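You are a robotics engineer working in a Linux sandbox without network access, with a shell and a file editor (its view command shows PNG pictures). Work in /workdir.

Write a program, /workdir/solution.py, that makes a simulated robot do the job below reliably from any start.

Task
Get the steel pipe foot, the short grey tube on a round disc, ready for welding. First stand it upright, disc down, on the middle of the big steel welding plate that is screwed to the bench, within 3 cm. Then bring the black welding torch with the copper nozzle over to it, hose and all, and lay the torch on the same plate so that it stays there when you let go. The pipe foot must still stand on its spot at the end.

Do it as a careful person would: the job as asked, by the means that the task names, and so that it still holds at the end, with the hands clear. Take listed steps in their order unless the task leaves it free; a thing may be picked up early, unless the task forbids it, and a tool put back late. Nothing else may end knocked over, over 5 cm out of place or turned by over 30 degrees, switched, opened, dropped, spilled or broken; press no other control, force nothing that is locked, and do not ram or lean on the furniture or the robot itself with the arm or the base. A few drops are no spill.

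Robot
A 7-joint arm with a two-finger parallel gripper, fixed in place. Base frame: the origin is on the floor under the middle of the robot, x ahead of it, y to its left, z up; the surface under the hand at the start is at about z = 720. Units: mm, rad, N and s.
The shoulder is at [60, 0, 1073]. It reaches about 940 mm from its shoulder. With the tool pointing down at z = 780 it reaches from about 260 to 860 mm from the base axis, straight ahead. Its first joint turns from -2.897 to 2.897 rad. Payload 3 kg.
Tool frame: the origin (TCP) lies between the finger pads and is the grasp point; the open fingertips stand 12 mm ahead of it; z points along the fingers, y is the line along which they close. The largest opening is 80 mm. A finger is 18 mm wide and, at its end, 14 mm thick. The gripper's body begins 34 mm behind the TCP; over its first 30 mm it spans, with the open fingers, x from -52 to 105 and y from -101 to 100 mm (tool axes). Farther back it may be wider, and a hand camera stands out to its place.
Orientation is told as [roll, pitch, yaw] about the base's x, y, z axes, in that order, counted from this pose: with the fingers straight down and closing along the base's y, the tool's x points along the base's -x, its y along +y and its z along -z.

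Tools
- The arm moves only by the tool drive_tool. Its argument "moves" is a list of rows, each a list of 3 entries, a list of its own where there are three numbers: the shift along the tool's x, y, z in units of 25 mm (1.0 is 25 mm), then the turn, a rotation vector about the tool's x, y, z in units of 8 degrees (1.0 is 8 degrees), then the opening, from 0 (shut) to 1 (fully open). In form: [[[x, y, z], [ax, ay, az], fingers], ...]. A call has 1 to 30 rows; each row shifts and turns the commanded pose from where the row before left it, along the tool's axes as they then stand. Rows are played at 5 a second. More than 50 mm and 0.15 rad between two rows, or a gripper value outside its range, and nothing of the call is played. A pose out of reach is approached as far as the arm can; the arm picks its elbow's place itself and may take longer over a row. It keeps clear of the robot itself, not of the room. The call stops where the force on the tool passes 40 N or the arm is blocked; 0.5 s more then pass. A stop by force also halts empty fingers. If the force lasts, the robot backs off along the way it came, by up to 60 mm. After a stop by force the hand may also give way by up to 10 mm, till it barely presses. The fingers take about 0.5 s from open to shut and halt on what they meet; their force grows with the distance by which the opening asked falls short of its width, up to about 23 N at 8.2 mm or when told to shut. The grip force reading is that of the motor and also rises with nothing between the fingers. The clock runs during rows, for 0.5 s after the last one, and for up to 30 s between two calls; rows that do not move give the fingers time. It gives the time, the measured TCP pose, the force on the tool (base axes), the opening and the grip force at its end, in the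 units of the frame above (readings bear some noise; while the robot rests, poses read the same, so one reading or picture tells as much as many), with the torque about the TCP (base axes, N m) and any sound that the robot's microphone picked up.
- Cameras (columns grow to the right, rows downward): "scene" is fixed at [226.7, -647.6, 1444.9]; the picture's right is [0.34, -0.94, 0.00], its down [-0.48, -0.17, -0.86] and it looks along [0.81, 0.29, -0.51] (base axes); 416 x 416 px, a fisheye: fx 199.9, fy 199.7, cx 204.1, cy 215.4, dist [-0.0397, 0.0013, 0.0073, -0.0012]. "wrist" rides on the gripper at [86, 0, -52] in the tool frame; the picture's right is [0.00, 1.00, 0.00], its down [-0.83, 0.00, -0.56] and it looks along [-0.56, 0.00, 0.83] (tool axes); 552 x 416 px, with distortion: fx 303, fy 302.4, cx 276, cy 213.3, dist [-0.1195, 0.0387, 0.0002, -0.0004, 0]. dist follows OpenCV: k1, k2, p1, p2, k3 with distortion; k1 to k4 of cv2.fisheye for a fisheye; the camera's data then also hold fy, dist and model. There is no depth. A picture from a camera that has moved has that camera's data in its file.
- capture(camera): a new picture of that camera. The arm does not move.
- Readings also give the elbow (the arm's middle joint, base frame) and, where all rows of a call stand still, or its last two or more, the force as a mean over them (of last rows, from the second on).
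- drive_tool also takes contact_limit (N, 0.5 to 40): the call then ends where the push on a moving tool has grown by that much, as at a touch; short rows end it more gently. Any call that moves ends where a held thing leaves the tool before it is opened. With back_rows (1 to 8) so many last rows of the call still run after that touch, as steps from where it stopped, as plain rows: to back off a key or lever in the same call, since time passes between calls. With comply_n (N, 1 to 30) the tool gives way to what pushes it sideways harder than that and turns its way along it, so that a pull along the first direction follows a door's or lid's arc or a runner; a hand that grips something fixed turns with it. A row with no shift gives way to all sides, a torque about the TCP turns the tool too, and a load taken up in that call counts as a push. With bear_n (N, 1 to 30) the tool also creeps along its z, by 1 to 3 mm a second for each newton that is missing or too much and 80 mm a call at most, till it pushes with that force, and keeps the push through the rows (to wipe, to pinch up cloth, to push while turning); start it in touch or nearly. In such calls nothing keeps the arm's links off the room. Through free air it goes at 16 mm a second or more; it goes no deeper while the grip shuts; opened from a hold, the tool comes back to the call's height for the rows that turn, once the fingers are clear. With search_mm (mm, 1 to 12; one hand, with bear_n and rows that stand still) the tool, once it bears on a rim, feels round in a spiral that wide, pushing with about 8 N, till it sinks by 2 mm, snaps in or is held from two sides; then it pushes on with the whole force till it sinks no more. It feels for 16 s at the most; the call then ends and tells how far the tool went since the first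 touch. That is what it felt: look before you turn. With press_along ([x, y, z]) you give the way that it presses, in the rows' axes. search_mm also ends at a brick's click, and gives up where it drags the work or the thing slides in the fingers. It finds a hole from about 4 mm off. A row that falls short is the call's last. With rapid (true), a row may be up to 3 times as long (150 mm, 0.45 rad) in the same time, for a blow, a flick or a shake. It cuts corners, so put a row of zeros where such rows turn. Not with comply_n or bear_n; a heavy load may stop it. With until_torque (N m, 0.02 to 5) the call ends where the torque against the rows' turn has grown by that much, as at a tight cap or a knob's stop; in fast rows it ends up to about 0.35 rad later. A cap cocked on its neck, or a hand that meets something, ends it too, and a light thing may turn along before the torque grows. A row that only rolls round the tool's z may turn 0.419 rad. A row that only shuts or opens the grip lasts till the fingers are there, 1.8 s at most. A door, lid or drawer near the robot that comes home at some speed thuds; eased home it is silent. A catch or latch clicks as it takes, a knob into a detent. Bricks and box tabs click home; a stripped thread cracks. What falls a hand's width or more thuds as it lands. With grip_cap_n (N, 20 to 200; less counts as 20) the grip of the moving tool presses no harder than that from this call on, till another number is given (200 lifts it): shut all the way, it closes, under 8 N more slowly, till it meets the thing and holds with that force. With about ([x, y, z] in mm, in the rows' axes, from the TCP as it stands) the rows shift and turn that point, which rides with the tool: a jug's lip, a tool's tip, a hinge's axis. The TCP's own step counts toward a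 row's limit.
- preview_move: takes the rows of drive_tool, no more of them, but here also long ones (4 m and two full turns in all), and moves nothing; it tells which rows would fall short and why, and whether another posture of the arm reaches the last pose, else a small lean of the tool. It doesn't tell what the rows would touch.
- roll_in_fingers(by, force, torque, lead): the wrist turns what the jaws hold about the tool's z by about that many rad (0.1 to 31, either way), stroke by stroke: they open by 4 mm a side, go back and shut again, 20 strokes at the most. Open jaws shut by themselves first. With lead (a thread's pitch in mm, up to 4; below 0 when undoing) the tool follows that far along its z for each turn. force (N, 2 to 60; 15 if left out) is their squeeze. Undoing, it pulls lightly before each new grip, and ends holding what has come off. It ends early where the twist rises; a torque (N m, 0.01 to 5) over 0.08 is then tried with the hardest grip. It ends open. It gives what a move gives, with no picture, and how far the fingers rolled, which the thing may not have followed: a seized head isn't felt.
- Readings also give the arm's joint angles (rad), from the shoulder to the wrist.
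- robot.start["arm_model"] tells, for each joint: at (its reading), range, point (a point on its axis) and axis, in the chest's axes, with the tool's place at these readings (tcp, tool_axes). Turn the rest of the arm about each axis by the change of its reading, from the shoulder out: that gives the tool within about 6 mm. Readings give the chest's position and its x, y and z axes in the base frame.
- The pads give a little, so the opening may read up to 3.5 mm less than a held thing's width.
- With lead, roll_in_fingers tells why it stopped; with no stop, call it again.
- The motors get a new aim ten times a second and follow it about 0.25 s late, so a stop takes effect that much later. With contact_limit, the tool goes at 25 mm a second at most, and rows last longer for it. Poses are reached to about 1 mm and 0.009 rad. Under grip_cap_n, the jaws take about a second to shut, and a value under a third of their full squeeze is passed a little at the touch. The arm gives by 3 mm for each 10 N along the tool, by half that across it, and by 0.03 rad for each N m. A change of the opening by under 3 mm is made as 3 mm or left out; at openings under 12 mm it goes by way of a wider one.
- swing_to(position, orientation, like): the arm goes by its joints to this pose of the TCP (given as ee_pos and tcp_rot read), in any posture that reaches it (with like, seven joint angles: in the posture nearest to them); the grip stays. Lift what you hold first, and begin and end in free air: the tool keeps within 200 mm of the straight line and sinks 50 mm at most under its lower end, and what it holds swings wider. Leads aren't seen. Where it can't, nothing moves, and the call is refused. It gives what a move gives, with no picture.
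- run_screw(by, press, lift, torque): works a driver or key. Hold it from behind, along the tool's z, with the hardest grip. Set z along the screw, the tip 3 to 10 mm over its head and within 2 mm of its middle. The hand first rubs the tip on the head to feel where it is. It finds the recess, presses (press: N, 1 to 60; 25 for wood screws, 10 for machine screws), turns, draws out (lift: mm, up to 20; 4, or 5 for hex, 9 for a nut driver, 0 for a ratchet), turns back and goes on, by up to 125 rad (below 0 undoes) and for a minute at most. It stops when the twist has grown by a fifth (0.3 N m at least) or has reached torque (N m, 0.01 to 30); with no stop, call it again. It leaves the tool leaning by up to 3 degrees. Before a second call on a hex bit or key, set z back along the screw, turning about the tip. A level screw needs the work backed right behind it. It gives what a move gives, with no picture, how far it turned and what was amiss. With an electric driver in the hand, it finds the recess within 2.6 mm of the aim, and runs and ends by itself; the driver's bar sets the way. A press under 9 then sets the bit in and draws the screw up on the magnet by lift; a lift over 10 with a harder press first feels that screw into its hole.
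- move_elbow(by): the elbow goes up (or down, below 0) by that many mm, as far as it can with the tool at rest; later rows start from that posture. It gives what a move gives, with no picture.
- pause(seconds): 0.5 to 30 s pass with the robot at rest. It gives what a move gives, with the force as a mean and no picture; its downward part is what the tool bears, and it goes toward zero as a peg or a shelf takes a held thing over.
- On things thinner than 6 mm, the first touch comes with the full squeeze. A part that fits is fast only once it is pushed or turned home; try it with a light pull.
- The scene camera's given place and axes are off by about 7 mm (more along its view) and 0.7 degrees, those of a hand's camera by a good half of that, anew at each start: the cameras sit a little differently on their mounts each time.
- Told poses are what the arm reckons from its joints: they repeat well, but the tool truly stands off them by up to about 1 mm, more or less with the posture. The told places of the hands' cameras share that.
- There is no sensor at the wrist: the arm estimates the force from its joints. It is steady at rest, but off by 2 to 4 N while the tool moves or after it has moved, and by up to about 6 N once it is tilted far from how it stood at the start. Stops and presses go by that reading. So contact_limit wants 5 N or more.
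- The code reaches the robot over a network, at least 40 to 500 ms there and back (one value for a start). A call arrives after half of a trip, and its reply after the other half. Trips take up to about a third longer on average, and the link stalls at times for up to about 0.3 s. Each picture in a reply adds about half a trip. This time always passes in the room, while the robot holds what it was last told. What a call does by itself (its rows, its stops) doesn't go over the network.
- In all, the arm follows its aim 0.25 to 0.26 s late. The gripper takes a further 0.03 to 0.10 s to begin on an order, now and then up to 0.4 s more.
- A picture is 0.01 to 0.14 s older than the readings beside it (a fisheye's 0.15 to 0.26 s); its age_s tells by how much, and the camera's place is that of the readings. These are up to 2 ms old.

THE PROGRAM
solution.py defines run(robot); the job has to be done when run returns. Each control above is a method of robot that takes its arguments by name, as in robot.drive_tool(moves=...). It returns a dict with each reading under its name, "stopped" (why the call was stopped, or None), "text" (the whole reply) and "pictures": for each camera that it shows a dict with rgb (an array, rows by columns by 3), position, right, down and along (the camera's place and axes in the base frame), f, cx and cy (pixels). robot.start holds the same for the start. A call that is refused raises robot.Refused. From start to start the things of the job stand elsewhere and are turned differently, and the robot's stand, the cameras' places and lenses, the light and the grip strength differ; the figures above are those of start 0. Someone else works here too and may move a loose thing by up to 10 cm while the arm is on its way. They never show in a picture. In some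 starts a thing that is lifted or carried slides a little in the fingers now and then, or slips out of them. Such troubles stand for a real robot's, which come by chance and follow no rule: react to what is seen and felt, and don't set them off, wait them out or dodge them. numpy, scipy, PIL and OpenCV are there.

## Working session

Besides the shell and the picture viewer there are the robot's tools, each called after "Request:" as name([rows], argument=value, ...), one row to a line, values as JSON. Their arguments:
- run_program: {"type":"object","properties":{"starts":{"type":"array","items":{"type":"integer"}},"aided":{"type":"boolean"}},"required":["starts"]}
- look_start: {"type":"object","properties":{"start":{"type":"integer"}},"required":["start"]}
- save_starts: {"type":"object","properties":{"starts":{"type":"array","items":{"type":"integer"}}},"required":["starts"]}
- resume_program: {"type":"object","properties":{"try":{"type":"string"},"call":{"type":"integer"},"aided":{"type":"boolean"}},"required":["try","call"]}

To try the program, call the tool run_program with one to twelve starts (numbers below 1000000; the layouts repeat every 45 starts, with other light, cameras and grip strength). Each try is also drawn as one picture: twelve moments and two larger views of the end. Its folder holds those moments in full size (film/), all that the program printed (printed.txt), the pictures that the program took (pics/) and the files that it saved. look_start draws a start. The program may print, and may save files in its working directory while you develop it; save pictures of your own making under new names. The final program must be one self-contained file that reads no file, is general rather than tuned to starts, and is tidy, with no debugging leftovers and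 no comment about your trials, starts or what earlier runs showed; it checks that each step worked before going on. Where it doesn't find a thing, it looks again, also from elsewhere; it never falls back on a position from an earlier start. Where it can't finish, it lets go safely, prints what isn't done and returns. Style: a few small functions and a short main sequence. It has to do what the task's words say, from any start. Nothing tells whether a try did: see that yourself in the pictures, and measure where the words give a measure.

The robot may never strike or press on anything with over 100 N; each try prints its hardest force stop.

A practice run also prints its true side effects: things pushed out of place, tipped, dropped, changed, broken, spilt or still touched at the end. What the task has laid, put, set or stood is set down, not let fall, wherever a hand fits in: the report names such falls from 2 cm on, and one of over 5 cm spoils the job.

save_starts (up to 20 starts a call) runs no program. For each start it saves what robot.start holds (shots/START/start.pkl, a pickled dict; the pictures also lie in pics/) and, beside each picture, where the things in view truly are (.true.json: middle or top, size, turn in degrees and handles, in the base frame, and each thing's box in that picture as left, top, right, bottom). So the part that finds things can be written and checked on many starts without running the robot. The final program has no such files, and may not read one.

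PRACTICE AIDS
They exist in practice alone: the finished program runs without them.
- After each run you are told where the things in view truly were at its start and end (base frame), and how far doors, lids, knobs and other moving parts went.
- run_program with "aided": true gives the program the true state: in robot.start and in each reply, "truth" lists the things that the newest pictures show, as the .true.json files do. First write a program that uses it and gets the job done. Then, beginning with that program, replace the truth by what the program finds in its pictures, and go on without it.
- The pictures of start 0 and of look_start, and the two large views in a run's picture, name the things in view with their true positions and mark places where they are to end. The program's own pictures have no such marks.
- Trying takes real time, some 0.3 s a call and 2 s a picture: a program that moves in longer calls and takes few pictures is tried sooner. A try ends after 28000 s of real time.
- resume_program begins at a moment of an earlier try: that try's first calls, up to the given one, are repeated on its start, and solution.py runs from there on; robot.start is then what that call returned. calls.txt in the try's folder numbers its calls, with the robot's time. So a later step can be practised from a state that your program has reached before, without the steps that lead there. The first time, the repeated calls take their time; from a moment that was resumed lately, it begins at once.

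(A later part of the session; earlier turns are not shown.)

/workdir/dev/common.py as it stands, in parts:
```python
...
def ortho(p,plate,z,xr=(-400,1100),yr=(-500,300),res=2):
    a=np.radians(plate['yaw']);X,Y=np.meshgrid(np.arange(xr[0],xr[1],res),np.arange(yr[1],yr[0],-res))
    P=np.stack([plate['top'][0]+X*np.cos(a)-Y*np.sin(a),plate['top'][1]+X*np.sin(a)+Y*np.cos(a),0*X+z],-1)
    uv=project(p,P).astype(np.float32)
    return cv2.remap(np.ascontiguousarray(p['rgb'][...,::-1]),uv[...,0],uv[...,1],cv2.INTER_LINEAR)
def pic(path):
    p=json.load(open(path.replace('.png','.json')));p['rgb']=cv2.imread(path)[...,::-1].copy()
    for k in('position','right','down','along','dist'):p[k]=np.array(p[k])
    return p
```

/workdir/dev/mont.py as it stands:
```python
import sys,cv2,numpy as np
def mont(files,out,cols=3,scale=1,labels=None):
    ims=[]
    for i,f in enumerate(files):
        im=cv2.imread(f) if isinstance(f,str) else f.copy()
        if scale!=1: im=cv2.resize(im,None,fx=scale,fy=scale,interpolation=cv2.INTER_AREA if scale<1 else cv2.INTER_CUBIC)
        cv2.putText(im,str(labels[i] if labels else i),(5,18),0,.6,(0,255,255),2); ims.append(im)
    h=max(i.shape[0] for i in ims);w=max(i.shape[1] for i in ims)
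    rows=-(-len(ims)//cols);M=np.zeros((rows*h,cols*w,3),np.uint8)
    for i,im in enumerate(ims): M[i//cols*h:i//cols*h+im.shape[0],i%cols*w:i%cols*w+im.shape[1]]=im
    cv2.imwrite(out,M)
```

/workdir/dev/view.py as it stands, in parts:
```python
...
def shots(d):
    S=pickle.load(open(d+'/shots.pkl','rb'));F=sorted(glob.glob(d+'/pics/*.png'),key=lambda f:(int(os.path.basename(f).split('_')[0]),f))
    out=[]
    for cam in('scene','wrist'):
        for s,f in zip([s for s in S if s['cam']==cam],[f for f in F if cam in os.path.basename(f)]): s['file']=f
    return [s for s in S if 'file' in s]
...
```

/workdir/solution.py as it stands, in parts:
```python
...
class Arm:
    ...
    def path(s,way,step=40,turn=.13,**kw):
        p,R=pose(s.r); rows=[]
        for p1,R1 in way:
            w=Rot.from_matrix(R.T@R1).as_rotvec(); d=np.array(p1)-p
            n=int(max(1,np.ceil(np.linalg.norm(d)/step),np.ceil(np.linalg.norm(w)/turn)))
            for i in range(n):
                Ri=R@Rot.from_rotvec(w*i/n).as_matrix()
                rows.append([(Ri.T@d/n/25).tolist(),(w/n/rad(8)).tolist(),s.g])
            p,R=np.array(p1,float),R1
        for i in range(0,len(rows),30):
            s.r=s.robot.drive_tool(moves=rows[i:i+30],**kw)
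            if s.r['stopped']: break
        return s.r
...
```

```bash
cd /workdir/dev; sed -n '/torchhigh/,$p' ../runs/007_start9/log.txt | sed 's/drive_tool//;s/, /,/g;s/\.0 / /g'; echo; sed -n '/torchlow/,$p' ../runs/007_start10/log.txt | sed 's/drive_tool//;s/, /,/g;s/\.0 / /g'; echo;  cat ../runs/007_start38/log.txt | sed 's/drive_tool//;s/, /,/g;s/\.0 / /g' | sed -n 8,26p; python3 view.py s 9 10 38
```

```text
42s torchhigh  [658,274,901] [0,0,136] F [-1.9,-1.7,-1.0] M [0.3,-0.23,-0.01] g 80 q7 -2.005   | T [677,255,735] 136 0 F [482,651,759] 0
44s scene  [658,273,799] [0,0,136] F [-0.3,-0.9,0.7] M [0.07,-0.32,0.22] g 67.9 q7 -2.012   | T [677,255,735] 136 0 F [482,651,759] 0
48s torchlow  [657,274,737] [0,0,136] F [-1.0,-1.4,-0.5] M [0.2,-0.21,-0.02] g 67.9 q7 -2.026   | T [677,255,735] 136 0 F [482,651,759] 0
49s scene  [657,275,736] [0,0,136] F [0.4,-1.7,-0.5] M [0.42,0.07,-0.02] g 33.8 q7 -2.025   | T [677,255,735] 136 0 F [482,651,759] 0
51s scene  [658,274,775] [0,0,136] F [-0.8,-2.1,-7.1] M [0.34,-0.03,-0.02] g 33.8 q7 -2.012   | T [678,255,774] 136 0 F [482,651,759] 0
54s scene  [530,233,775] [0,0,136] F [-1.0,-1.8,-5.4] M [0.15,0.04,-0.19] g 33.8 q7 -2.005   | T [550,214,774] 136 0 F [482,651,759] 0
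57s scene  [531,234,775] [0,0,90] F [-1.0,-0.8,-5.9] M [0.17,0.15,0.34] g 33.8 q7 -1.333   | T [531,207,774] 90 1 F [482,651,759] 0
60s scene  [530,233,775] [0,0,43] F [-3.1,-1.5,-7.1] M [0.11,0.04,0.72] g 33.8 q7 -0.661   | T [510,214,774] 43 1 F [482,651,759] 0
63s scene  [531,235,774] [0,1,-3] F [-4.2,2.2,-7.2] M [-0.2,-0.04,1.26] g 34.1 q7 0.033   | T [503,236,773] -1 2 F [482,651,759] 0
67s scene  [531,237,776] [0,-1,-47] F [2.4,8.8,-6.4] M [-0.08,0.05,2.06] g 40.9 q7 0.726   | T [508,251,778] -30 7 F [482,651,759] 0
70s scene  [541,501,777] [0,1,-53] F [-4.1,-1.6,-7.6] M [0.4,-0.18,0.58] g 40.9 q7 1.337   | T [519,517,779] -36 8 F [482,651,759] 0
73s scene  [526,505,753] [1,0,-50] F [-1.5,0.0,-4.4] M [0.11,-0.1,0.6] g 40.3 q7 1.297 stopped in row 8: the force on the tool changed by as much as was aske  | T [503,520,754] -33 6 F [482,651,759] 0
75s down  [527,506,753] [1,-1,-51] F [-1.9,-0.8,-1.3] M [0.22,-0.43,0.54] g 63.2 q7 1.316   | T [496,511,760] -9 11 F [482,651,759] 0
78s down  [522,506,897] [0,0,-51] F [-2.3,-0.3,-6.1] M [0.28,0.01,0.53] g 62.6 q7 1.374   | T [491,510,906] -8 14 F [482,651,759] 0
82s laid  [446,595,1078] [0,6,56] F [-1.2,-2.1,-1.8] M [0.4,-0.18,0.02] g 64.2 q7 -0.103  thud | T [446,545,752] 32 21 F [482,651,759] 0

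42s torchlow  [706,196,737] [0,0,87] F [2.8,-1.5,0.1] M [0.07,0.08,0.12] g 67.4 q7 -1.115   | T [704,169,736] 87 4 F [517,616,759] 0
44s scene  [706,196,737] [0,0,87] F [2.9,-1.7,-0.1] M [0.06,0.07,0.16] g 34.6 q7 -1.115   | T [704,169,736] 87 3 F [517,616,759] 0
46s scene  [706,196,775] [0,0,87] F [1.0,-0.9,-6.2] M [0.22,-0.13,0.17] g 34.6 q7 -1.124   | T [704,168,774] 87 3 F [517,616,759] 0
48s scene  [566,197,774] [0,0,87] F [1.0,-1.8,-7.1] M [0.27,-0.1,0.08] g 34.6 q7 -1.005   | T [564,170,773] 87 3 F [517,616,759] 0
51s scene  [566,198,776] [0,0,42] F [2.6,-1.1,-5.5] M [0.05,-0.24,0.34] g 34.4 q7 -0.337   | T [545,180,775] 42 3 F [517,616,759] 0
54s scene  [567,198,775] [-1,0,-3] F [3.2,-1.3,-5.7] M [-0.41,-0.31,0.52] g 34.4 q7 0.304   | T [539,200,774] -3 3 F [517,616,759] 0
58s scene  [566,196,775] [0,0,-51] F [4.4,-3.2,-6.5] M [-0.47,-0.06,0.66] g 34.4 q7 0.988   | T [549,217,774] -50 2 F [517,616,759] 0
62s scene  [561,467,781] [-1,0,-49] F [5.4,-10.9,2.2] M [-0.42,0.09,1.08] g 37.6 q7 1.433   | T [542,482,775] -39 11 F [517,616,759] 0
64s scene  [560,470,752] [0,1,-51] F [11.3,-12.4,8.2] M [-0.01,0.63,1.03] g 39.3 q7 1.447   | T [543,483,754] -37 6 F [517,616,759] 0
68s down  [564,466,754] [0,0,-49] F [2.1,-4.8,-0.4] M [-0.03,0.23,0.39] g 62.2 q7 1.426   | T [543,472,762] -14 20 F [517,616,759] 0
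70s down  [543,477,889] [1,1,-52] F [1.7,-1.5,-0.5] M [0.22,0.04,0.04] g 63.8 q7 1.525   | T [669,347,738] 71 10 F [517,616,759] 0
74s laid  [476,562,1075] [0,6,54] F [1.6,0.5,-1.4] M [-0.15,0.21,-0.04] g 63.8 q7 0.007   | T [669,347,738] 71 10 F [517,616,759] 0

18s foot  [481,346,810] [0,0,39] F [-0.7,0.1,1.2] M [-0.07,-0.22,0.09] g 80 q7 -0.014   | T [736,345,736] 119 5 F [482,347,747] 0
20s foot  [482,347,757] [0,0,39] F [-0.6,-0.4,0.1] M [-0.11,-0.09,0.07] g 80 q7 -0.026   | T [736,345,736] 119 5 F [482,347,747] 0
22s foot  [482,346,756] [0,0,40] F [-0.5,0.0,-0.3] M [-0.06,-0.12,-0.02] g 32.2 q7 -0.033   | T [736,345,736] 119 5 F [482,347,748] 0
24s foot  [482,348,791] [0,0,40] F [0.6,-1.2,-2.5] M [-0.07,0.15,-0.03] g 32.2 q7 -0.026   | T [736,345,736] 119 5 F [482,348,782] 0
28s foot  [516,654,789] [0,0,54] F [-0.7,-0.3,0.1] M [0.02,-0.02,0.02] g 0 q7 0.033 stopped in row 13: the held thing left the tool; the commanded pose is  | T [736,345,736] 119 5 F [503,602,759] 0
29s foot  [515,661,782] [0,0,54] F [-0.7,-0.5,1.0] M [-0.11,-0.15,-0.05] g 0 q7 0.031   | T [736,345,736] 119 5 F [503,602,759] 0
31s foot  [515,661,782] [0,0,54] F [-0.6,-0.6,1.0] M [-0.12,-0.14,-0.05] g 79.8 q7 0.031   | T [736,345,736] 119 5 F [503,602,759] 0
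32s foot  [514,662,792] [0,0,54] F [-0.3,-0.1,0.6] M [-0.14,-0.13,-0.02] g 79.8 q7 0.031   | T [736,345,736] 119 5 F [503,602,759] 0
35s footset  [514,668,899] [0,0,54] F [0.3,-1.0,2.4] M [0.03,0.05,0.09] g 79.8 q7 0.035   | T [736,345,736] 119 5 F [503,602,759] 0
39s footset  [588,189,1185] [0,6,20] F [-0.1,-0.9,0.2] M [-0.01,-0.14,0.14] g 79.8 q7 -0.012   | T [736,345,736] 119 5 F [503,602,759] 0
44s scene  [723,368,1099] [0,0,119] F [0.1,-1.6,1.2] M [-0.09,0.07,0.03] g 79.8 q7 -1.578   | T [736,345,736] 119 5 F [503,602,759] 0
47s torchhigh  [723,370,900] [0,0,119] F [0.4,-0.4,1.0] M [0.01,-0.09,-0.01] g 79.8 q7 -1.58   | T [736,345,736] 119 5 F [503,602,759] 0
50s scene  [726,370,809] [-2,0,118] F [-0.1,-1.0,13.4] M [0.24,-1.21,0.03] g 67.9 q7 -1.571   | T [738,346,737] 119 9 F [503,602,759] 0
53s torchlow  [729,371,805] [-5,1,119] F [-1.3,-1.7,6.1] M [0.08,-0.56,0.22] g 67.9 q7 -1.566 stopped in row 3: the force on the tool changed by as much as was aske  | T [739,347,737] 120 9 F [503,602,759] 0
55s scene  [728,371,806] [-5,0,118] F [-0.9,-1.4,5.4] M [0.14,-0.54,0.27] g 0 q7 -1.564   | T [739,347,737] 120 9 F [503,602,759] 0
57s scene  [732,372,801] [-8,1,119] F [-3.0,-1.2,4.5] M [0.16,-0.73,0.15] g 0 q7 -1.56 stopped in row 4: the force on the tool passed its limit at 40 N (the   | T [740,348,737] 120 9 F [503,602,759] 0
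62s scene  [564,268,781] [2,0,119] F [-0.3,-0.8,1.2] M [-0.02,0.01,0.13] g 0 q7 -1.607   | T [739,347,736] 120 3 F [503,602,759] 0
66s scene  [566,269,775] [0,0,62] F [-0.7,-0.4,0.4] M [-0.17,-0.13,0.1] g 0 q7 -0.749   | T [739,347,736] 120 3 F [503,602,759] 0
70s scene  [566,269,775] [0,0,7] F [-0.6,-0.2,0.1] M [-0.16,-0.08,0.02] g 0 q7 0.063   | T [739,347,736] 120 3 F [503,602,759] 0
```

View /workdir/dev/t.png

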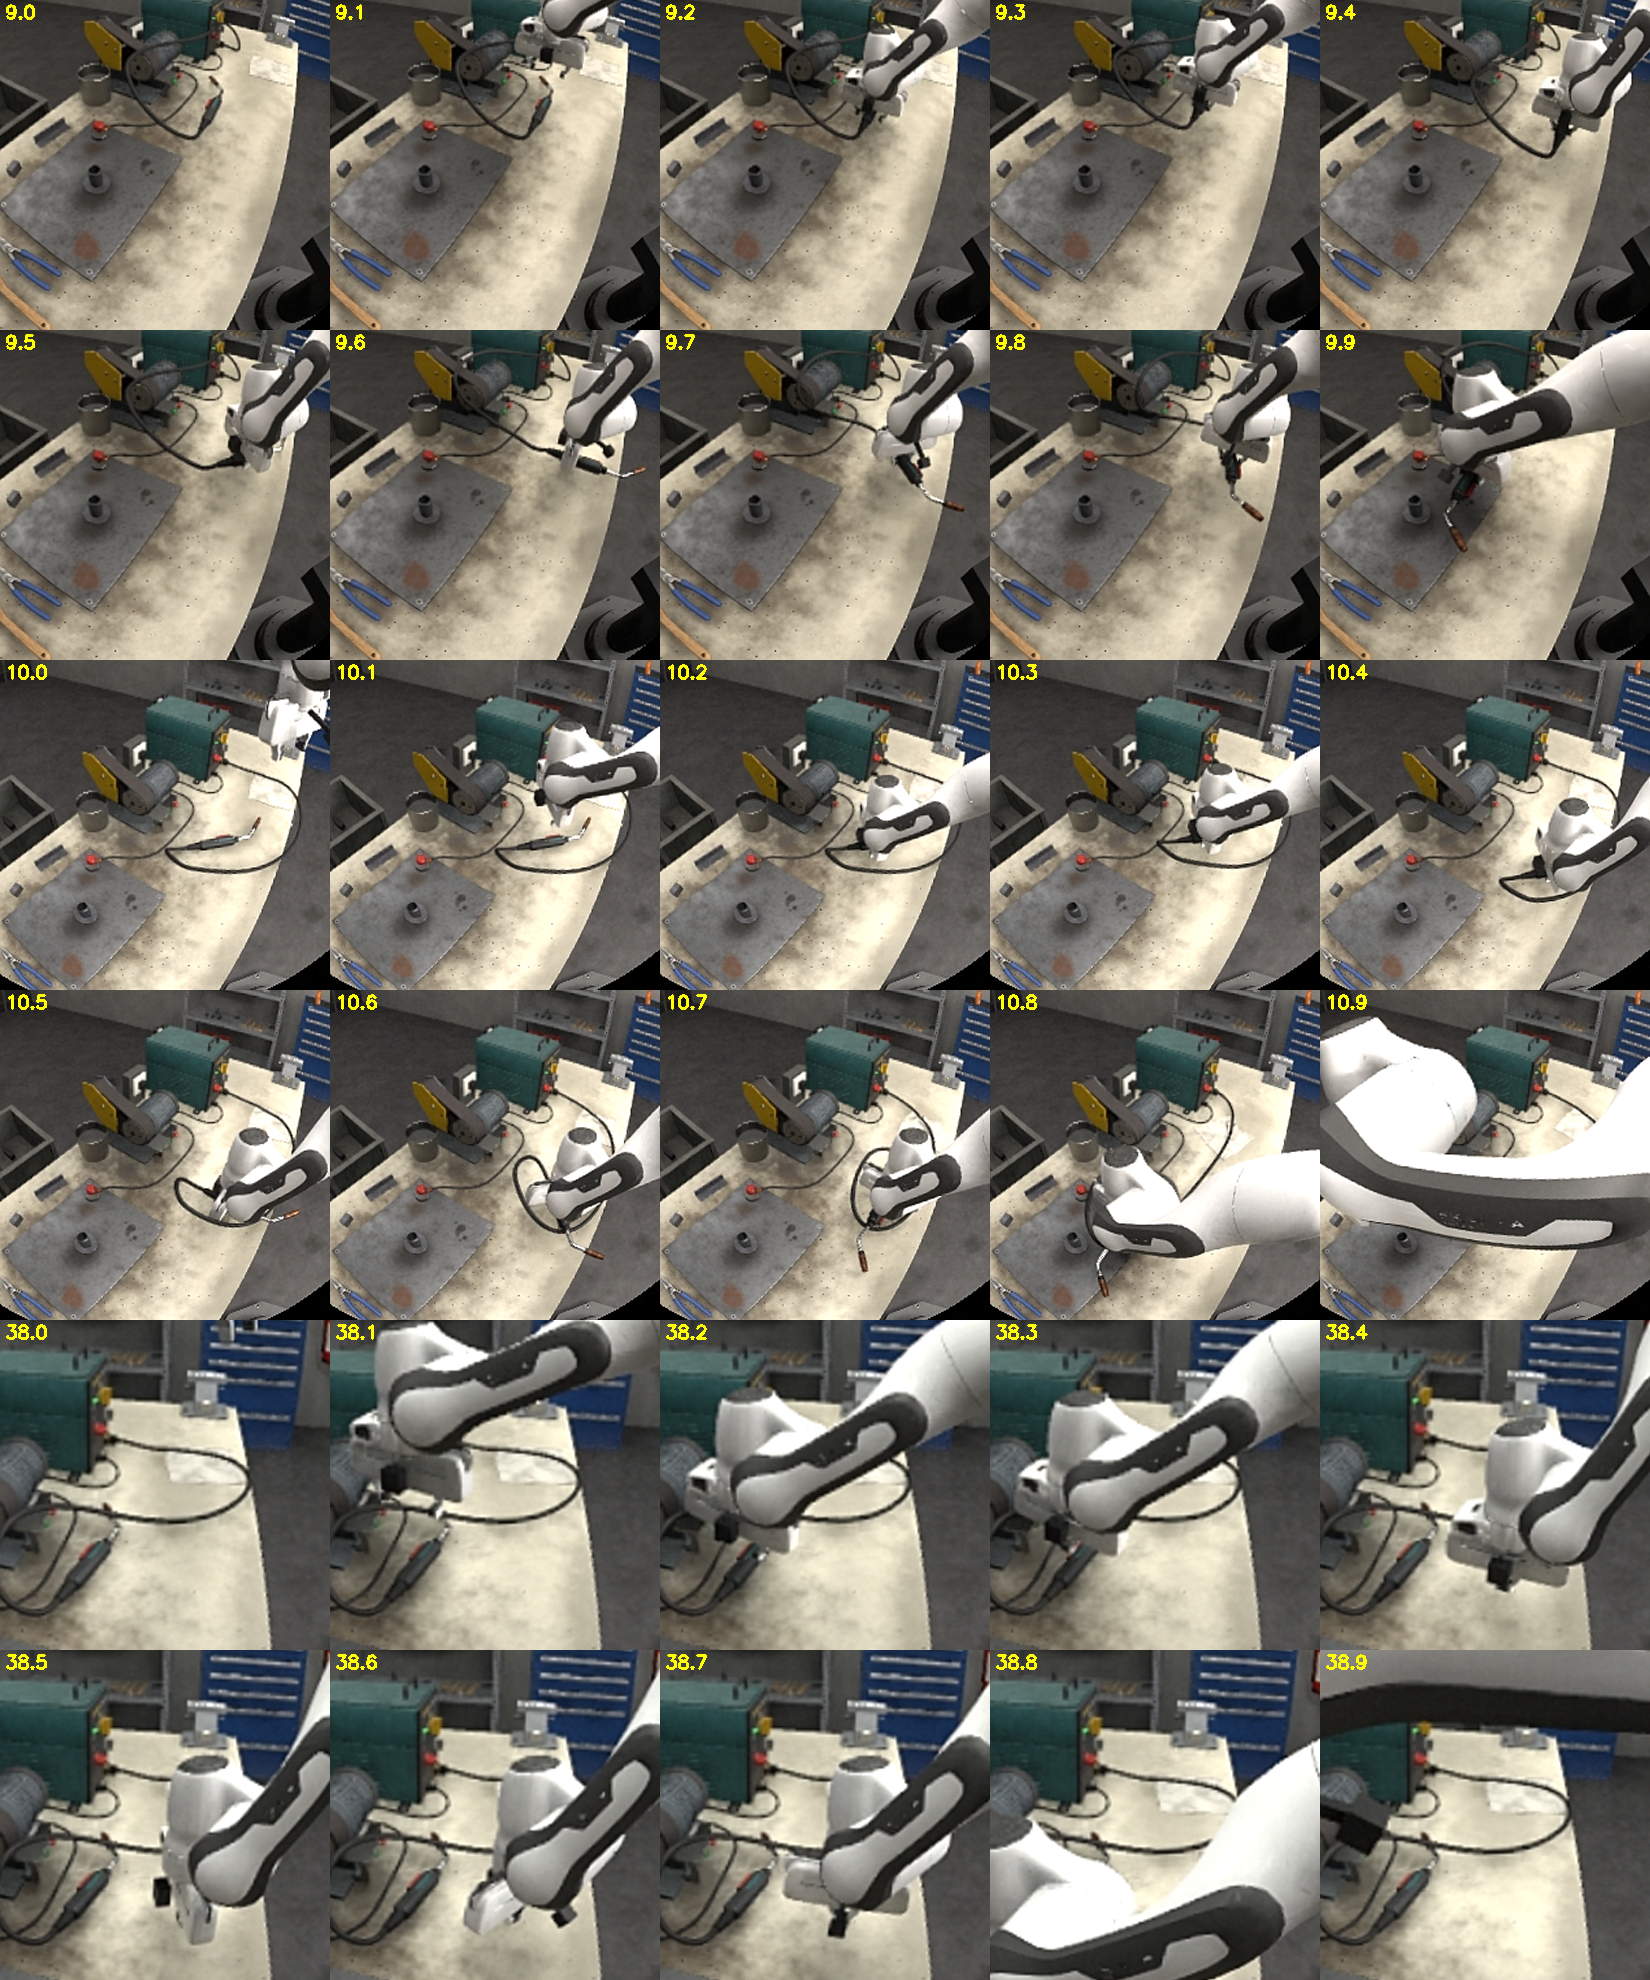

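```bash
cd /workdir; cp solution.py dev/aided1.py; python3 - <<'E'
s=open('solution.py').read()
s=s[:s.index('def run(robot)')]
open('dev/lib.py','w').write(s)
E
cat > solution.py <<'E'
import sys; sys.path.insert(0,'/workdir/dev')
from lib import *
def run(robot):
    robot=Spy(robot); a=Arm(robot); T=robot.T
    start=int(os.getcwd().split('start')[-1])
    p,_=pose(a.r); a.go([p[0],p[1],1120])
    a.look(60*unit(0)+640*unit(rad(30))+[0,0,720],600,rad(25),tag='survey')
    P=T['welding plate'];b=rad(P['yaw']);ex,ey=unit(b),unit(b+np.pi/2);O=np.array(P['top'])+20*ex
    W=lambda x,y,z=732:O+x*ex+y*ey+[0,0,z-732]
    h=np.array(T['welding torch']['handles'][0]);ty=rad(T['welding torch']['yaw'])
    t=wrap(ty-b,rad(-60)); off=b+np.pi
    G=h+27*unit(ty); G[2]=h[2]+1
    a.go([G[0],G[1],1100],down(off+t));a.go([G[0],G[1],800],down(off+t),step=25);a.go(G,down(off+t),step=10);a.go(a.r['ee_pos'],g=0)
    zc=775
    a.go([G[0],G[1],zc],down(off+t),step=10);a.shot('scene','scene')
    def at(x,y,tt,shot=False):
        robot.tag=f'at{x},{y},{tt}';a.path([(W(x,y,zc),down(off+rad(tt)))],step=20,turn=.08)
        if shot:a.shot('scene','scene')
    if start%45==36:
        for tt in(-170,-130,-90,-50,-90,-130,-170): at(300,-260,tt,tt==-50)
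        at(300,-260,-90,1);at(300,-260,-5,1);robot.pause(seconds=10)
        at(130,-150,-5);at(130,-80,-5,1);at(130,-80,-40);at(130,-80,-80,1);at(130,-80,-40);at(130,-80,-5)
    else:
        for tt in(-179,-135,-90,-45,-5): at(380,-260,tt,1)
        at(130,-150,-5);at(130,-80,-5,1);at(130,-80,-40);at(130,-80,-80,1);at(130,-80,-40);at(130,-80,-5)
    E=W(130,-80,746);a.go(E,step=5,contact_limit=12);a.go(a.r['ee_pos'],g=1);a.shot('scene','scene');a.go([E[0],E[1],900],step=20);robot.pause(seconds=5);a.shot('scene','scene')
E
cat > dev/lg <<'E'
#!/bin/bash
d=$(ls -d /workdir/runs/*_start$1 | sort -V | tail -1); sed -n "${2:-1},${3:-\$}p" $d/log.txt | sed 's/drive_tool//;s/, /,/g;s/\.0 / /g;s/stopped in //;s/the force on the tool//;s/changed by as much as was.*|/felt |/'
E
chmod +x dev/lg
```

```text
(no output)
```

Request:
run_program(starts=[36,9], aided=true)

```text
start 36: the program ran to its end; ended at 80 s after 36 calls; force stops 0; side effects: torch is still touched; picture: runs/008_start36/film.png
truly, at the start (base frame, mm): steel pipe foot middle [280.0, 364.0, 747.0], turned 171.0 degrees; welding plate top [502.0, 630.0, 732.0], turned -45.0 degrees; welding torch middle [648.0, 293.0, 735.0], turned 145.0 degrees
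truly, at the end (base frame, mm): steel pipe foot middle [280.0, 364.0, 747.0], turned 171.0 degrees; welding plate top [502.0, 630.0, 732.0], turned -45.0 degrees; welding torch middle [536.0, 534.0, 890.0], turned -103.0 degrees; torch trigger middle [540.0, 512.0, 890.0], slid to -0.0 (shut 0.0, open 5.0); earth magnet middle [689.0, 582.0, 755.0], turned -70.0 degrees; drive wheel middle [859.0, 414.0, 850.0], turned to 0.0 degrees (shut 0.0, open 360.0); angle iron offcut middle [724.0, 725.0, 735.0], turned -51.0 degrees; bench grinder start button middle [863.0, 299.0, 765.0], slid to -0.0 (shut 0.0, open 5.0); quench pot middle [891.0, 573.0, 773.0], turned -45.0 degrees; steel lug middle [594.0, 835.0, 735.0], turned -30.0 degrees; bench grinder stop button middle [894.0, 268.0, 765.0], slid to -0.0 (shut 0.0, open 5.0); pliers middle [335.0, 799.0, 728.0], turned 50.0 degrees; earth lead middle [889.0, 250.0, 728.0]
truly, parts that move: torch trigger slides from 0 (shut) to 5 (open) mm: -0 at the start, -0 to -0 on the way, -0 at the end; drive wheel turns from 0 (shut) to 360 (open) degrees: 0 at the start, 0 to 0 on the way, 0 at the end; bench grinder start button slides from 0 (shut) to 5 (open) mm: -0 at the start, -0 to -0 on the way, -0 at the end; bench grinder stop button slides from 0 (shut) to 5 (open) mm: -0 at the start, -0 to -0 on the way, -0 at the end

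start 9: the program ran to its end; ended at 57 s after 33 calls; force stops 0; side effects: torch hose is still touched; picture: runs/008_start9/film.png
truly, at the start (base frame, mm): steel pipe foot middle [464.0, 402.0, 747.0], turned -134.0 degrees; welding plate top [467.0, 665.0, 732.0], turned -45.0 degrees; welding torch middle [732.0, 242.0, 735.0], turned 136.0 degrees; torch trigger middle [712.0, 250.0, 735.0], slid to -0.0 (shut 0.0, open 5.0); earth magnet middle [654.0, 617.0, 755.0], turned -70.0 degrees; drive wheel middle [824.0, 449.0, 850.0], turned to 0.0 degrees (shut 0.0, open 360.0)
truly, at the end (base frame, mm): steel pipe foot middle [378.0, 303.0, 747.0], turned -103.0 degrees; welding plate top [467.0, 665.0, 732.0], turned -45.0 degrees; welding torch middle [538.0, 539.0, 796.0], turned -114.0 degrees; torch trigger middle [535.0, 517.0, 801.0], slid to -0.0 (shut 0.0, open 5.0); earth magnet middle [654.0, 617.0, 755.0], turned -70.0 degrees; torch hose middle [753.0, 303.0, 871.0]; angle iron offcut middle [689.0, 760.0, 735.0], turned -51.0 degrees; quench pot middle [856.0, 608.0, 773.0], turned -45.0 degrees; steel lug middle [559.0, 870.0, 735.0], turned -30.0 degrees; pliers middle [300.0, 834.0, 728.0], turned 50.0 degrees; earth lead middle [853.0, 285.0, 728.0]
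truly, parts that move: torch trigger slides from 0 (shut) to 5 (open) mm: -0 at the start, -0 to -0 on the way, -0 at the end; drive wheel turns from 0 (shut) to 360 (open) degrees: 0 at the start, 0 to 0 on the way, 0 at the end; bench grinder start button slides from 0 (shut) to 5 (open) mm: -0 at the start, -0 to -0 on the way, -0 at the end; bench grinder stop button slides from 0 (shut) to 5 (open) mm: -0 at the start, -0 to -0 on the way, -0 at the end; welder power switch turns from 0 (shut) to 90 (open) degrees: 90 at the start, 90 to 90 on the way, 90 at the end
```

```bash
cd /workdir/dev; ./lg 36 6 | sed 's/ F \[[0-9,]*\] 0$//'; echo; ./lg 9 6 | sed 's/ F \[[0-9,]*\] 0$//'; python3 view.py s 9 36
```

```text
13s survey  [569,312,736] [0,0,-35] F [0.4,-2.1,0.6] M [0.2,0.1,0.19] g 80.1 q7 1.154   | T [591,297,735] 145 0
14s survey  [569,312,736] [0,0,-35] F [0.0,-0.9,-0.2] M [-0.07,-0.04,0.14] g 34.1 q7 1.159   | T [591,296,735] 145 0
15s survey  [568,312,774] [0,0,-35] F [0.8,-1.0,-6.6] M [0.09,0.08,-0.01] g 34.1 q7 1.154   | T [590,297,773] 145 0
18s at300,-260,-170  [546,220,776] [0,0,-35] F [0.1,0.5,-7.1] M [0.05,0.09,0.01] g 34.1 q7 1.038   | T [567,204,775] 145 0
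20s at300,-260,-130  [544,220,774] [0,0,5] F [0.7,-0.7,-7.1] M [0.26,0.29,-0.14] g 34.1 q7 0.45   | T [571,222,773] -175 0
23s at300,-260,-90  [544,221,775] [0,0,45] F [-0.4,0.1,-6.3] M [0.23,0.3,-0.56] g 34.1 q7 -0.134   | T [562,239,774] -135 1
25s at300,-260,-50  [544,220,776] [0,0,84] F [-2.1,-0.3,-7.4] M [0.03,0.4,-0.75] g 34.1 q7 -0.714   | T [547,246,775] -96 1
28s at300,-260,-90  [545,219,775] [0,0,46] F [-2.5,0.6,-7.2] M [0.13,0.12,-0.4] g 34.1 q7 -0.15   | T [563,238,774] -134 0
31s at300,-260,-130  [545,220,774] [0,0,5] F [-0.4,-1.2,-6.4] M [0.14,-0.03,0.01] g 34.1 q7 0.44   | T [571,222,773] -175 0
34s at300,-260,-170  [544,221,776] [0,0,-35] F [0.2,-1.4,-6.7] M [0.21,-0.01,0.19] g 34.1 q7 1.014   | T [566,205,775] 145 0
38s at300,-260,-90  [543,219,776] [0,0,44] F [-0.9,-0.2,-6.8] M [0.24,0.31,-0.45] g 34.1 q7 -0.117   | T [562,237,775] -136 1
43s at300,-260,-5  [544,220,776] [1,0,129] F [-4.7,-0.8,-6.9] M [-0.11,0.22,-1.24] g 40.5 q7 -1.377   | T [535,240,769] -68 9
54s scene pause [544,219,776] [1,0,129] F [-4.5,-0.7,-6.7] M [-0.11,0.21,-1.23] g 40.7 q7 -1.377   | T [536,240,769] -68 9
56s at130,-150,-5  [495,418,776] [-1,0,131] F [-0.5,-1.0,-4.4] M [0.46,0.27,-0.95] g 41.6 q7 -1.108   | T [486,438,768] -67 9
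58s at130,-80,-5  [551,467,775] [-1,0,131] F [-2.3,-1.8,-5.2] M [0.21,0.24,-0.63] g 41.6 q7 -1.166   | T [542,488,768] -67 9
61s at130,-80,-40  [552,467,775] [0,0,95] F [-0.9,-0.7,-6.0] M [0.09,0.08,-0.55] g 40.9 q7 -0.618   | T [557,489,768] -102 9
63s at130,-80,-80  [551,468,775] [0,0,56] F [0.1,-1.5,-6.9] M [0.06,0.03,-0.21] g 38.3 q7 0.005   | T [566,483,767] -136 8
66s at130,-80,-40  [552,467,775] [0,0,94] F [-2.1,-0.4,-4.8] M [0.18,0.17,-0.69] g 39.2 q7 -0.588   | T [556,488,762] -100 7
68s at130,-80,-5  [551,467,775] [0,0,130] F [-1.5,-0.9,-4.6] M [0.16,0.16,-0.82] g 39.2 q7 -1.154   | T [541,486,763] -63 7
70s at130,-80,-5  [552,467,756] [-1,0,130] F [-1.4,-1.3,-1.6] M [0.2,0.15,-0.72] g 38.9 q7 -1.154 row 6:  felt | T [542,487,747] -63 0
71s at130,-80,-5  [552,468,757] [0,0,129] F [0.9,-0.5,1.5] M [0.06,0.09,-0.7] g 80.1 q7 -1.147   | T [555,480,747] -104 0
74s scene  [551,467,898] [0,-1,130] F [-0.6,-0.7,-7.0] M [0.04,0.15,-0.63] g 80.1 q7 -1.222   | T [554,479,888] -103 3
79s scene pause [552,467,897] [0,-1,130] F [-0.9,-0.4,-6.8] M [0.02,0.13,-0.63] g 80.1 q7 -1.222   | T [554,480,888] -103 3

13s survey  [658,274,736] [0,0,-44] F [-0.3,-1.3,0.2] M [0.27,-0.2,-0.03] g 80 q7 1.079   | T [677,255,735] 136 0
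14s survey  [658,273,736] [0,0,-44] F [-0.3,-1.8,-0.3] M [0.22,-0.19,-0.07] g 33.8 q7 1.077   | T [677,255,735] 136 0
16s survey  [657,273,774] [0,0,-44] F [-0.9,-1.5,-6.8] M [0.23,0.02,0.1] g 33.8 q7 1.087   | T [675,255,774] 136 0
18s at380,-260,-179  [566,199,775] [0,0,-44] F [0.7,-1.1,-7.2] M [0.07,0.18,0.06] g 33.8 q7 1.002   | T [585,181,774] 135 0
21s at380,-260,-135  [566,198,775] [0,0,0] F [0.6,-1.2,-6.8] M [0.25,0.05,-0.22] g 33.8 q7 0.365   | T [592,198,774] 180 0
24s at380,-260,-90  [566,199,775] [0,0,45] F [-0.8,-2.8,-8.2] M [0.36,-0.09,-0.23] g 33.8 q7 -0.276   | T [584,217,774] -135 0
27s at380,-260,-45  [567,198,774] [0,0,90] F [0.4,-3.1,-6.4] M [0.21,-0.2,-0.24] g 33.8 q7 -0.934   | T [567,225,774] -90 0
30s at380,-260,-5  [567,197,775] [0,0,129] F [1.7,-4.7,-7.3] M [0.41,0.0,-0.72] g 33.8 q7 -1.524   | T [550,217,775] -51 0
33s at130,-150,-5  [469,443,771] [1,-3,126] F [13.8,-19.4,-7.8] M [1.89,1.45,-2.66] g 33.8 q7 -1.093   | T [454,464,765] -54 11
35s at130,-80,-5  [515,504,777] [0,-3,129] F [15.7,-26.7,-4.5] M [2.91,2.8,-2.95] g 34.1 q7 -1.169   | T [498,525,772] -50 10
38s at130,-80,-40  [508,511,777] [-2,1,99] F [5.6,-10.2,-1.8] M [2.4,1.46,-1.01] g 34.1 q7 -0.613   | T [504,537,772] -81 9
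40s at130,-80,-80  [513,506,775] [-3,0,57] F [0.3,-3.4,-4.5] M [1.19,-0.27,-0.08] g 33.8 q7 0.045   | T [528,529,771] -123 9
43s at130,-80,-40  [518,500,774] [1,0,94] F [3.2,-5.8,-5.4] M [0.98,0.38,-0.88] g 34.1 q7 -0.588   | T [516,526,769] -87 9
45s at130,-80,-5  [524,495,772] [1,-1,126] F [11.9,-18.4,-8.0] M [1.5,1.31,-2.88] g 34.1 q7 -1.122   | T [508,516,768] -54 9
47s at130,-80,-5  [526,496,754] [1,-6,122] F [7.4,-11.7,-5.0] M [1.35,0.76,-1.86] g 33.8 q7 -1.122 row 6:  felt | T [512,519,752] -58 4
48s at130,-80,-5  [524,498,755] [0,-5,123] F [4.4,-9.2,-0.6] M [1.07,0.27,-1.4] g 80 q7 -1.115   | T [532,537,753] -95 29
51s scene  [518,497,885] [5,-7,120] F [13.2,-21.1,-26.3] M [1.18,3.0,-3.13] g 80 q7 -1.143   | T [536,482,803] -114 52
57s scene pause [517,498,885] [6,-7,120] F [12.9,-20.2,-25.4] M [1.0,2.96,-3.1] g 80 q7 -1.145   | T [536,482,803] -114 51
```

View /workdir/dev/t.png

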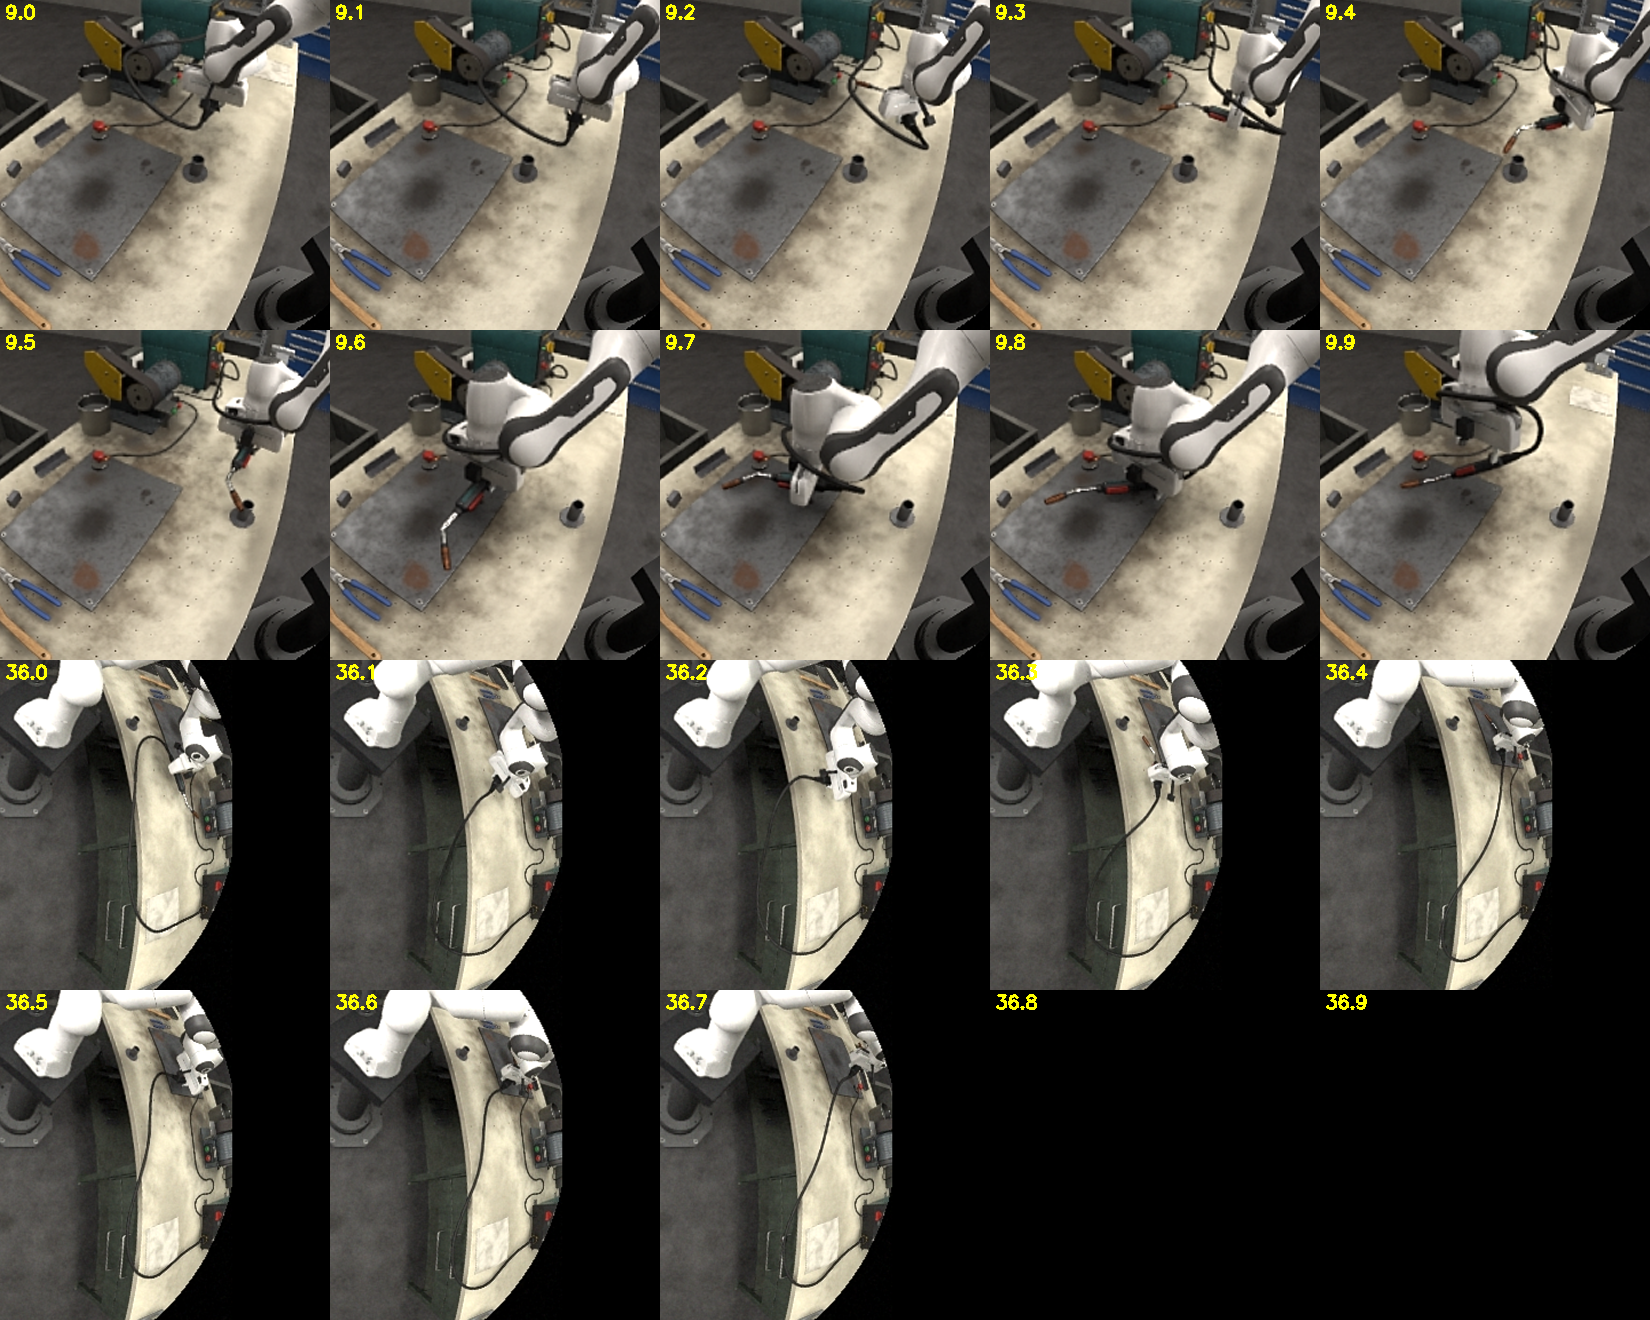

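```bash
cd /workdir/dev; python3 -c "
from view import *
ims=[]
for r in ('007_start9','007_start10','007_start38'):
  for s in shots('../runs/'+r):
    if s['tag'] in('plate',):
        im=ortho(pic(s['file']),s['truth']['welding plate'],732,(-240,300),(-200,200),1)
        cv2.rectangle(im,(60,50),(460,350),(0,255,0),1);ims.append(im)
im=cv2.imread('../runs/002_start1/pics/000_wrist.png')[270:340,340:552];ims.append(cv2.resize(im,None,fx=2.5,fy=2.5))
mont(ims,'t.png',2)
"
cat > feas.py <<'E'
import numpy as np,cv2
from mont import mont
T=np.array([(-95,0,9),(-75,0,12)]+[(u,0,17) for u in(-42,-22,-2,18,38,57)]+[(20,16,9),(55,16,9),(80,0,11),(100,0,6),(120,0,6),(137,0,6),(152,15,6),(168,33,11),(185,48,11),(205,68,9)],float)
H=np.array([(-120,0,12),(-150,0,22)],float)
F=np.array([(-27,44,12),(-27,-44,12)],float)
B=np.array([(-27,v,25) for v in range(-75,76,25)],float)
X,Y=np.meshgrid(np.arange(-200,200,4.),np.arange(-160,160,4.));G=X+1j*Y
ims=[];L=[]
for t in range(-180,180,15):
    e=np.exp(1j*np.radians(t+180));at=lambda D:G[...,None]+e*(D[:,0]+1j*D[:,1])
    cl=lambda D,c,r:(abs(at(D)-c)-D[:,2]-r).min(-1)
    A=np.vstack([T,H,F])
    c=np.minimum.reduce([cl(A,0,34),cl(A,146+98j,28),cl(B,0,17)+0])
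    C=G+e*(55+30j)
    m=np.minimum.reduce([140-C.real,C.real+180,120-abs(C.imag),140-G.real,120-abs(G.imag)])
    P=at(T[2:]);over=np.maximum(np.maximum(abs(P.real)-200,abs(P.imag)-150),0).max(-1)
    s=np.minimum(np.minimum(c,m),22)-over*.1+X*.02-1000*(X+Y*-.0<-30)
    i=np.unravel_index(s.argmax(),s.shape);print(t,G[i],'clear',round(c[i]),'margin',round(m[i]),'over',round(over[i]))
    im=np.full((260,330,3),200,np.uint8);px=lambda z:(int(165+z.real/2),int(120-z.imag/2))
    cv2.rectangle(im,px(-200+150j),px(200-150j),(120,120,120),-1);cv2.circle(im,px(0),17,(60,60,60),-1);cv2.circle(im,px(146+98j),14,(0,0,200),-1)
    for D,col,w in((T,(0,0,0),-1),(H,(90,0,0),1),(B,(255,255,255),1)):
        for z,r in zip(at(D)[i],D[:,2]): cv2.circle(im,px(z),int(r/2),col,w)
    ims.append(im);L.append(t)
mont(ims,'t2.png',6,.8,L)
E
python3 feas.py
```

```text
-180 (-28-100j) clear 18 margin 20 over 0
-165 (-12-96j) clear 23 margin 24 over 0
-150 (36-104j) clear 16 margin 16 over 0
-135 (104-88j) clear 18 margin 18 over 1
-120 (36-96j) clear 21 margin 24 over 0
-105 (76-96j) clear 24 margin 24 over 0
-90 (116-96j) clear 28 margin 24 over 0
-75 (116-96j) clear 26 margin 24 over 0
-60 (116-60j) clear 24 margin 24 over 0
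-45 (116-24j) clear 23 margin 24 over 0
-30 (116+12j) clear 23 margin 24 over 0
-15 (32-84j) clear 22 margin 21 over 0
0 (116-68j) clear 28 margin 22 over 0
15 (116-36j) clear 24 margin 24 over 5
30 (4+96j) clear 22 margin 24 over 0
45 (-20+96j) clear 23 margin 24 over 0
60 (-28+100j) clear 18 margin 20 over 0
75 (-28+108j) clear 13 margin 12 over 0
90 (56+104j) clear 16 margin 16 over 0
105 (56+92j) clear 23 margin 28 over 0
120 (36+84j) clear 22 margin 36 over 0
135 (8+96j) clear 23 margin 24 over 1
150 (-12+92j) clear 23 margin 28 over 0
165 (60-104j) clear 17 margin 16 over 76
```

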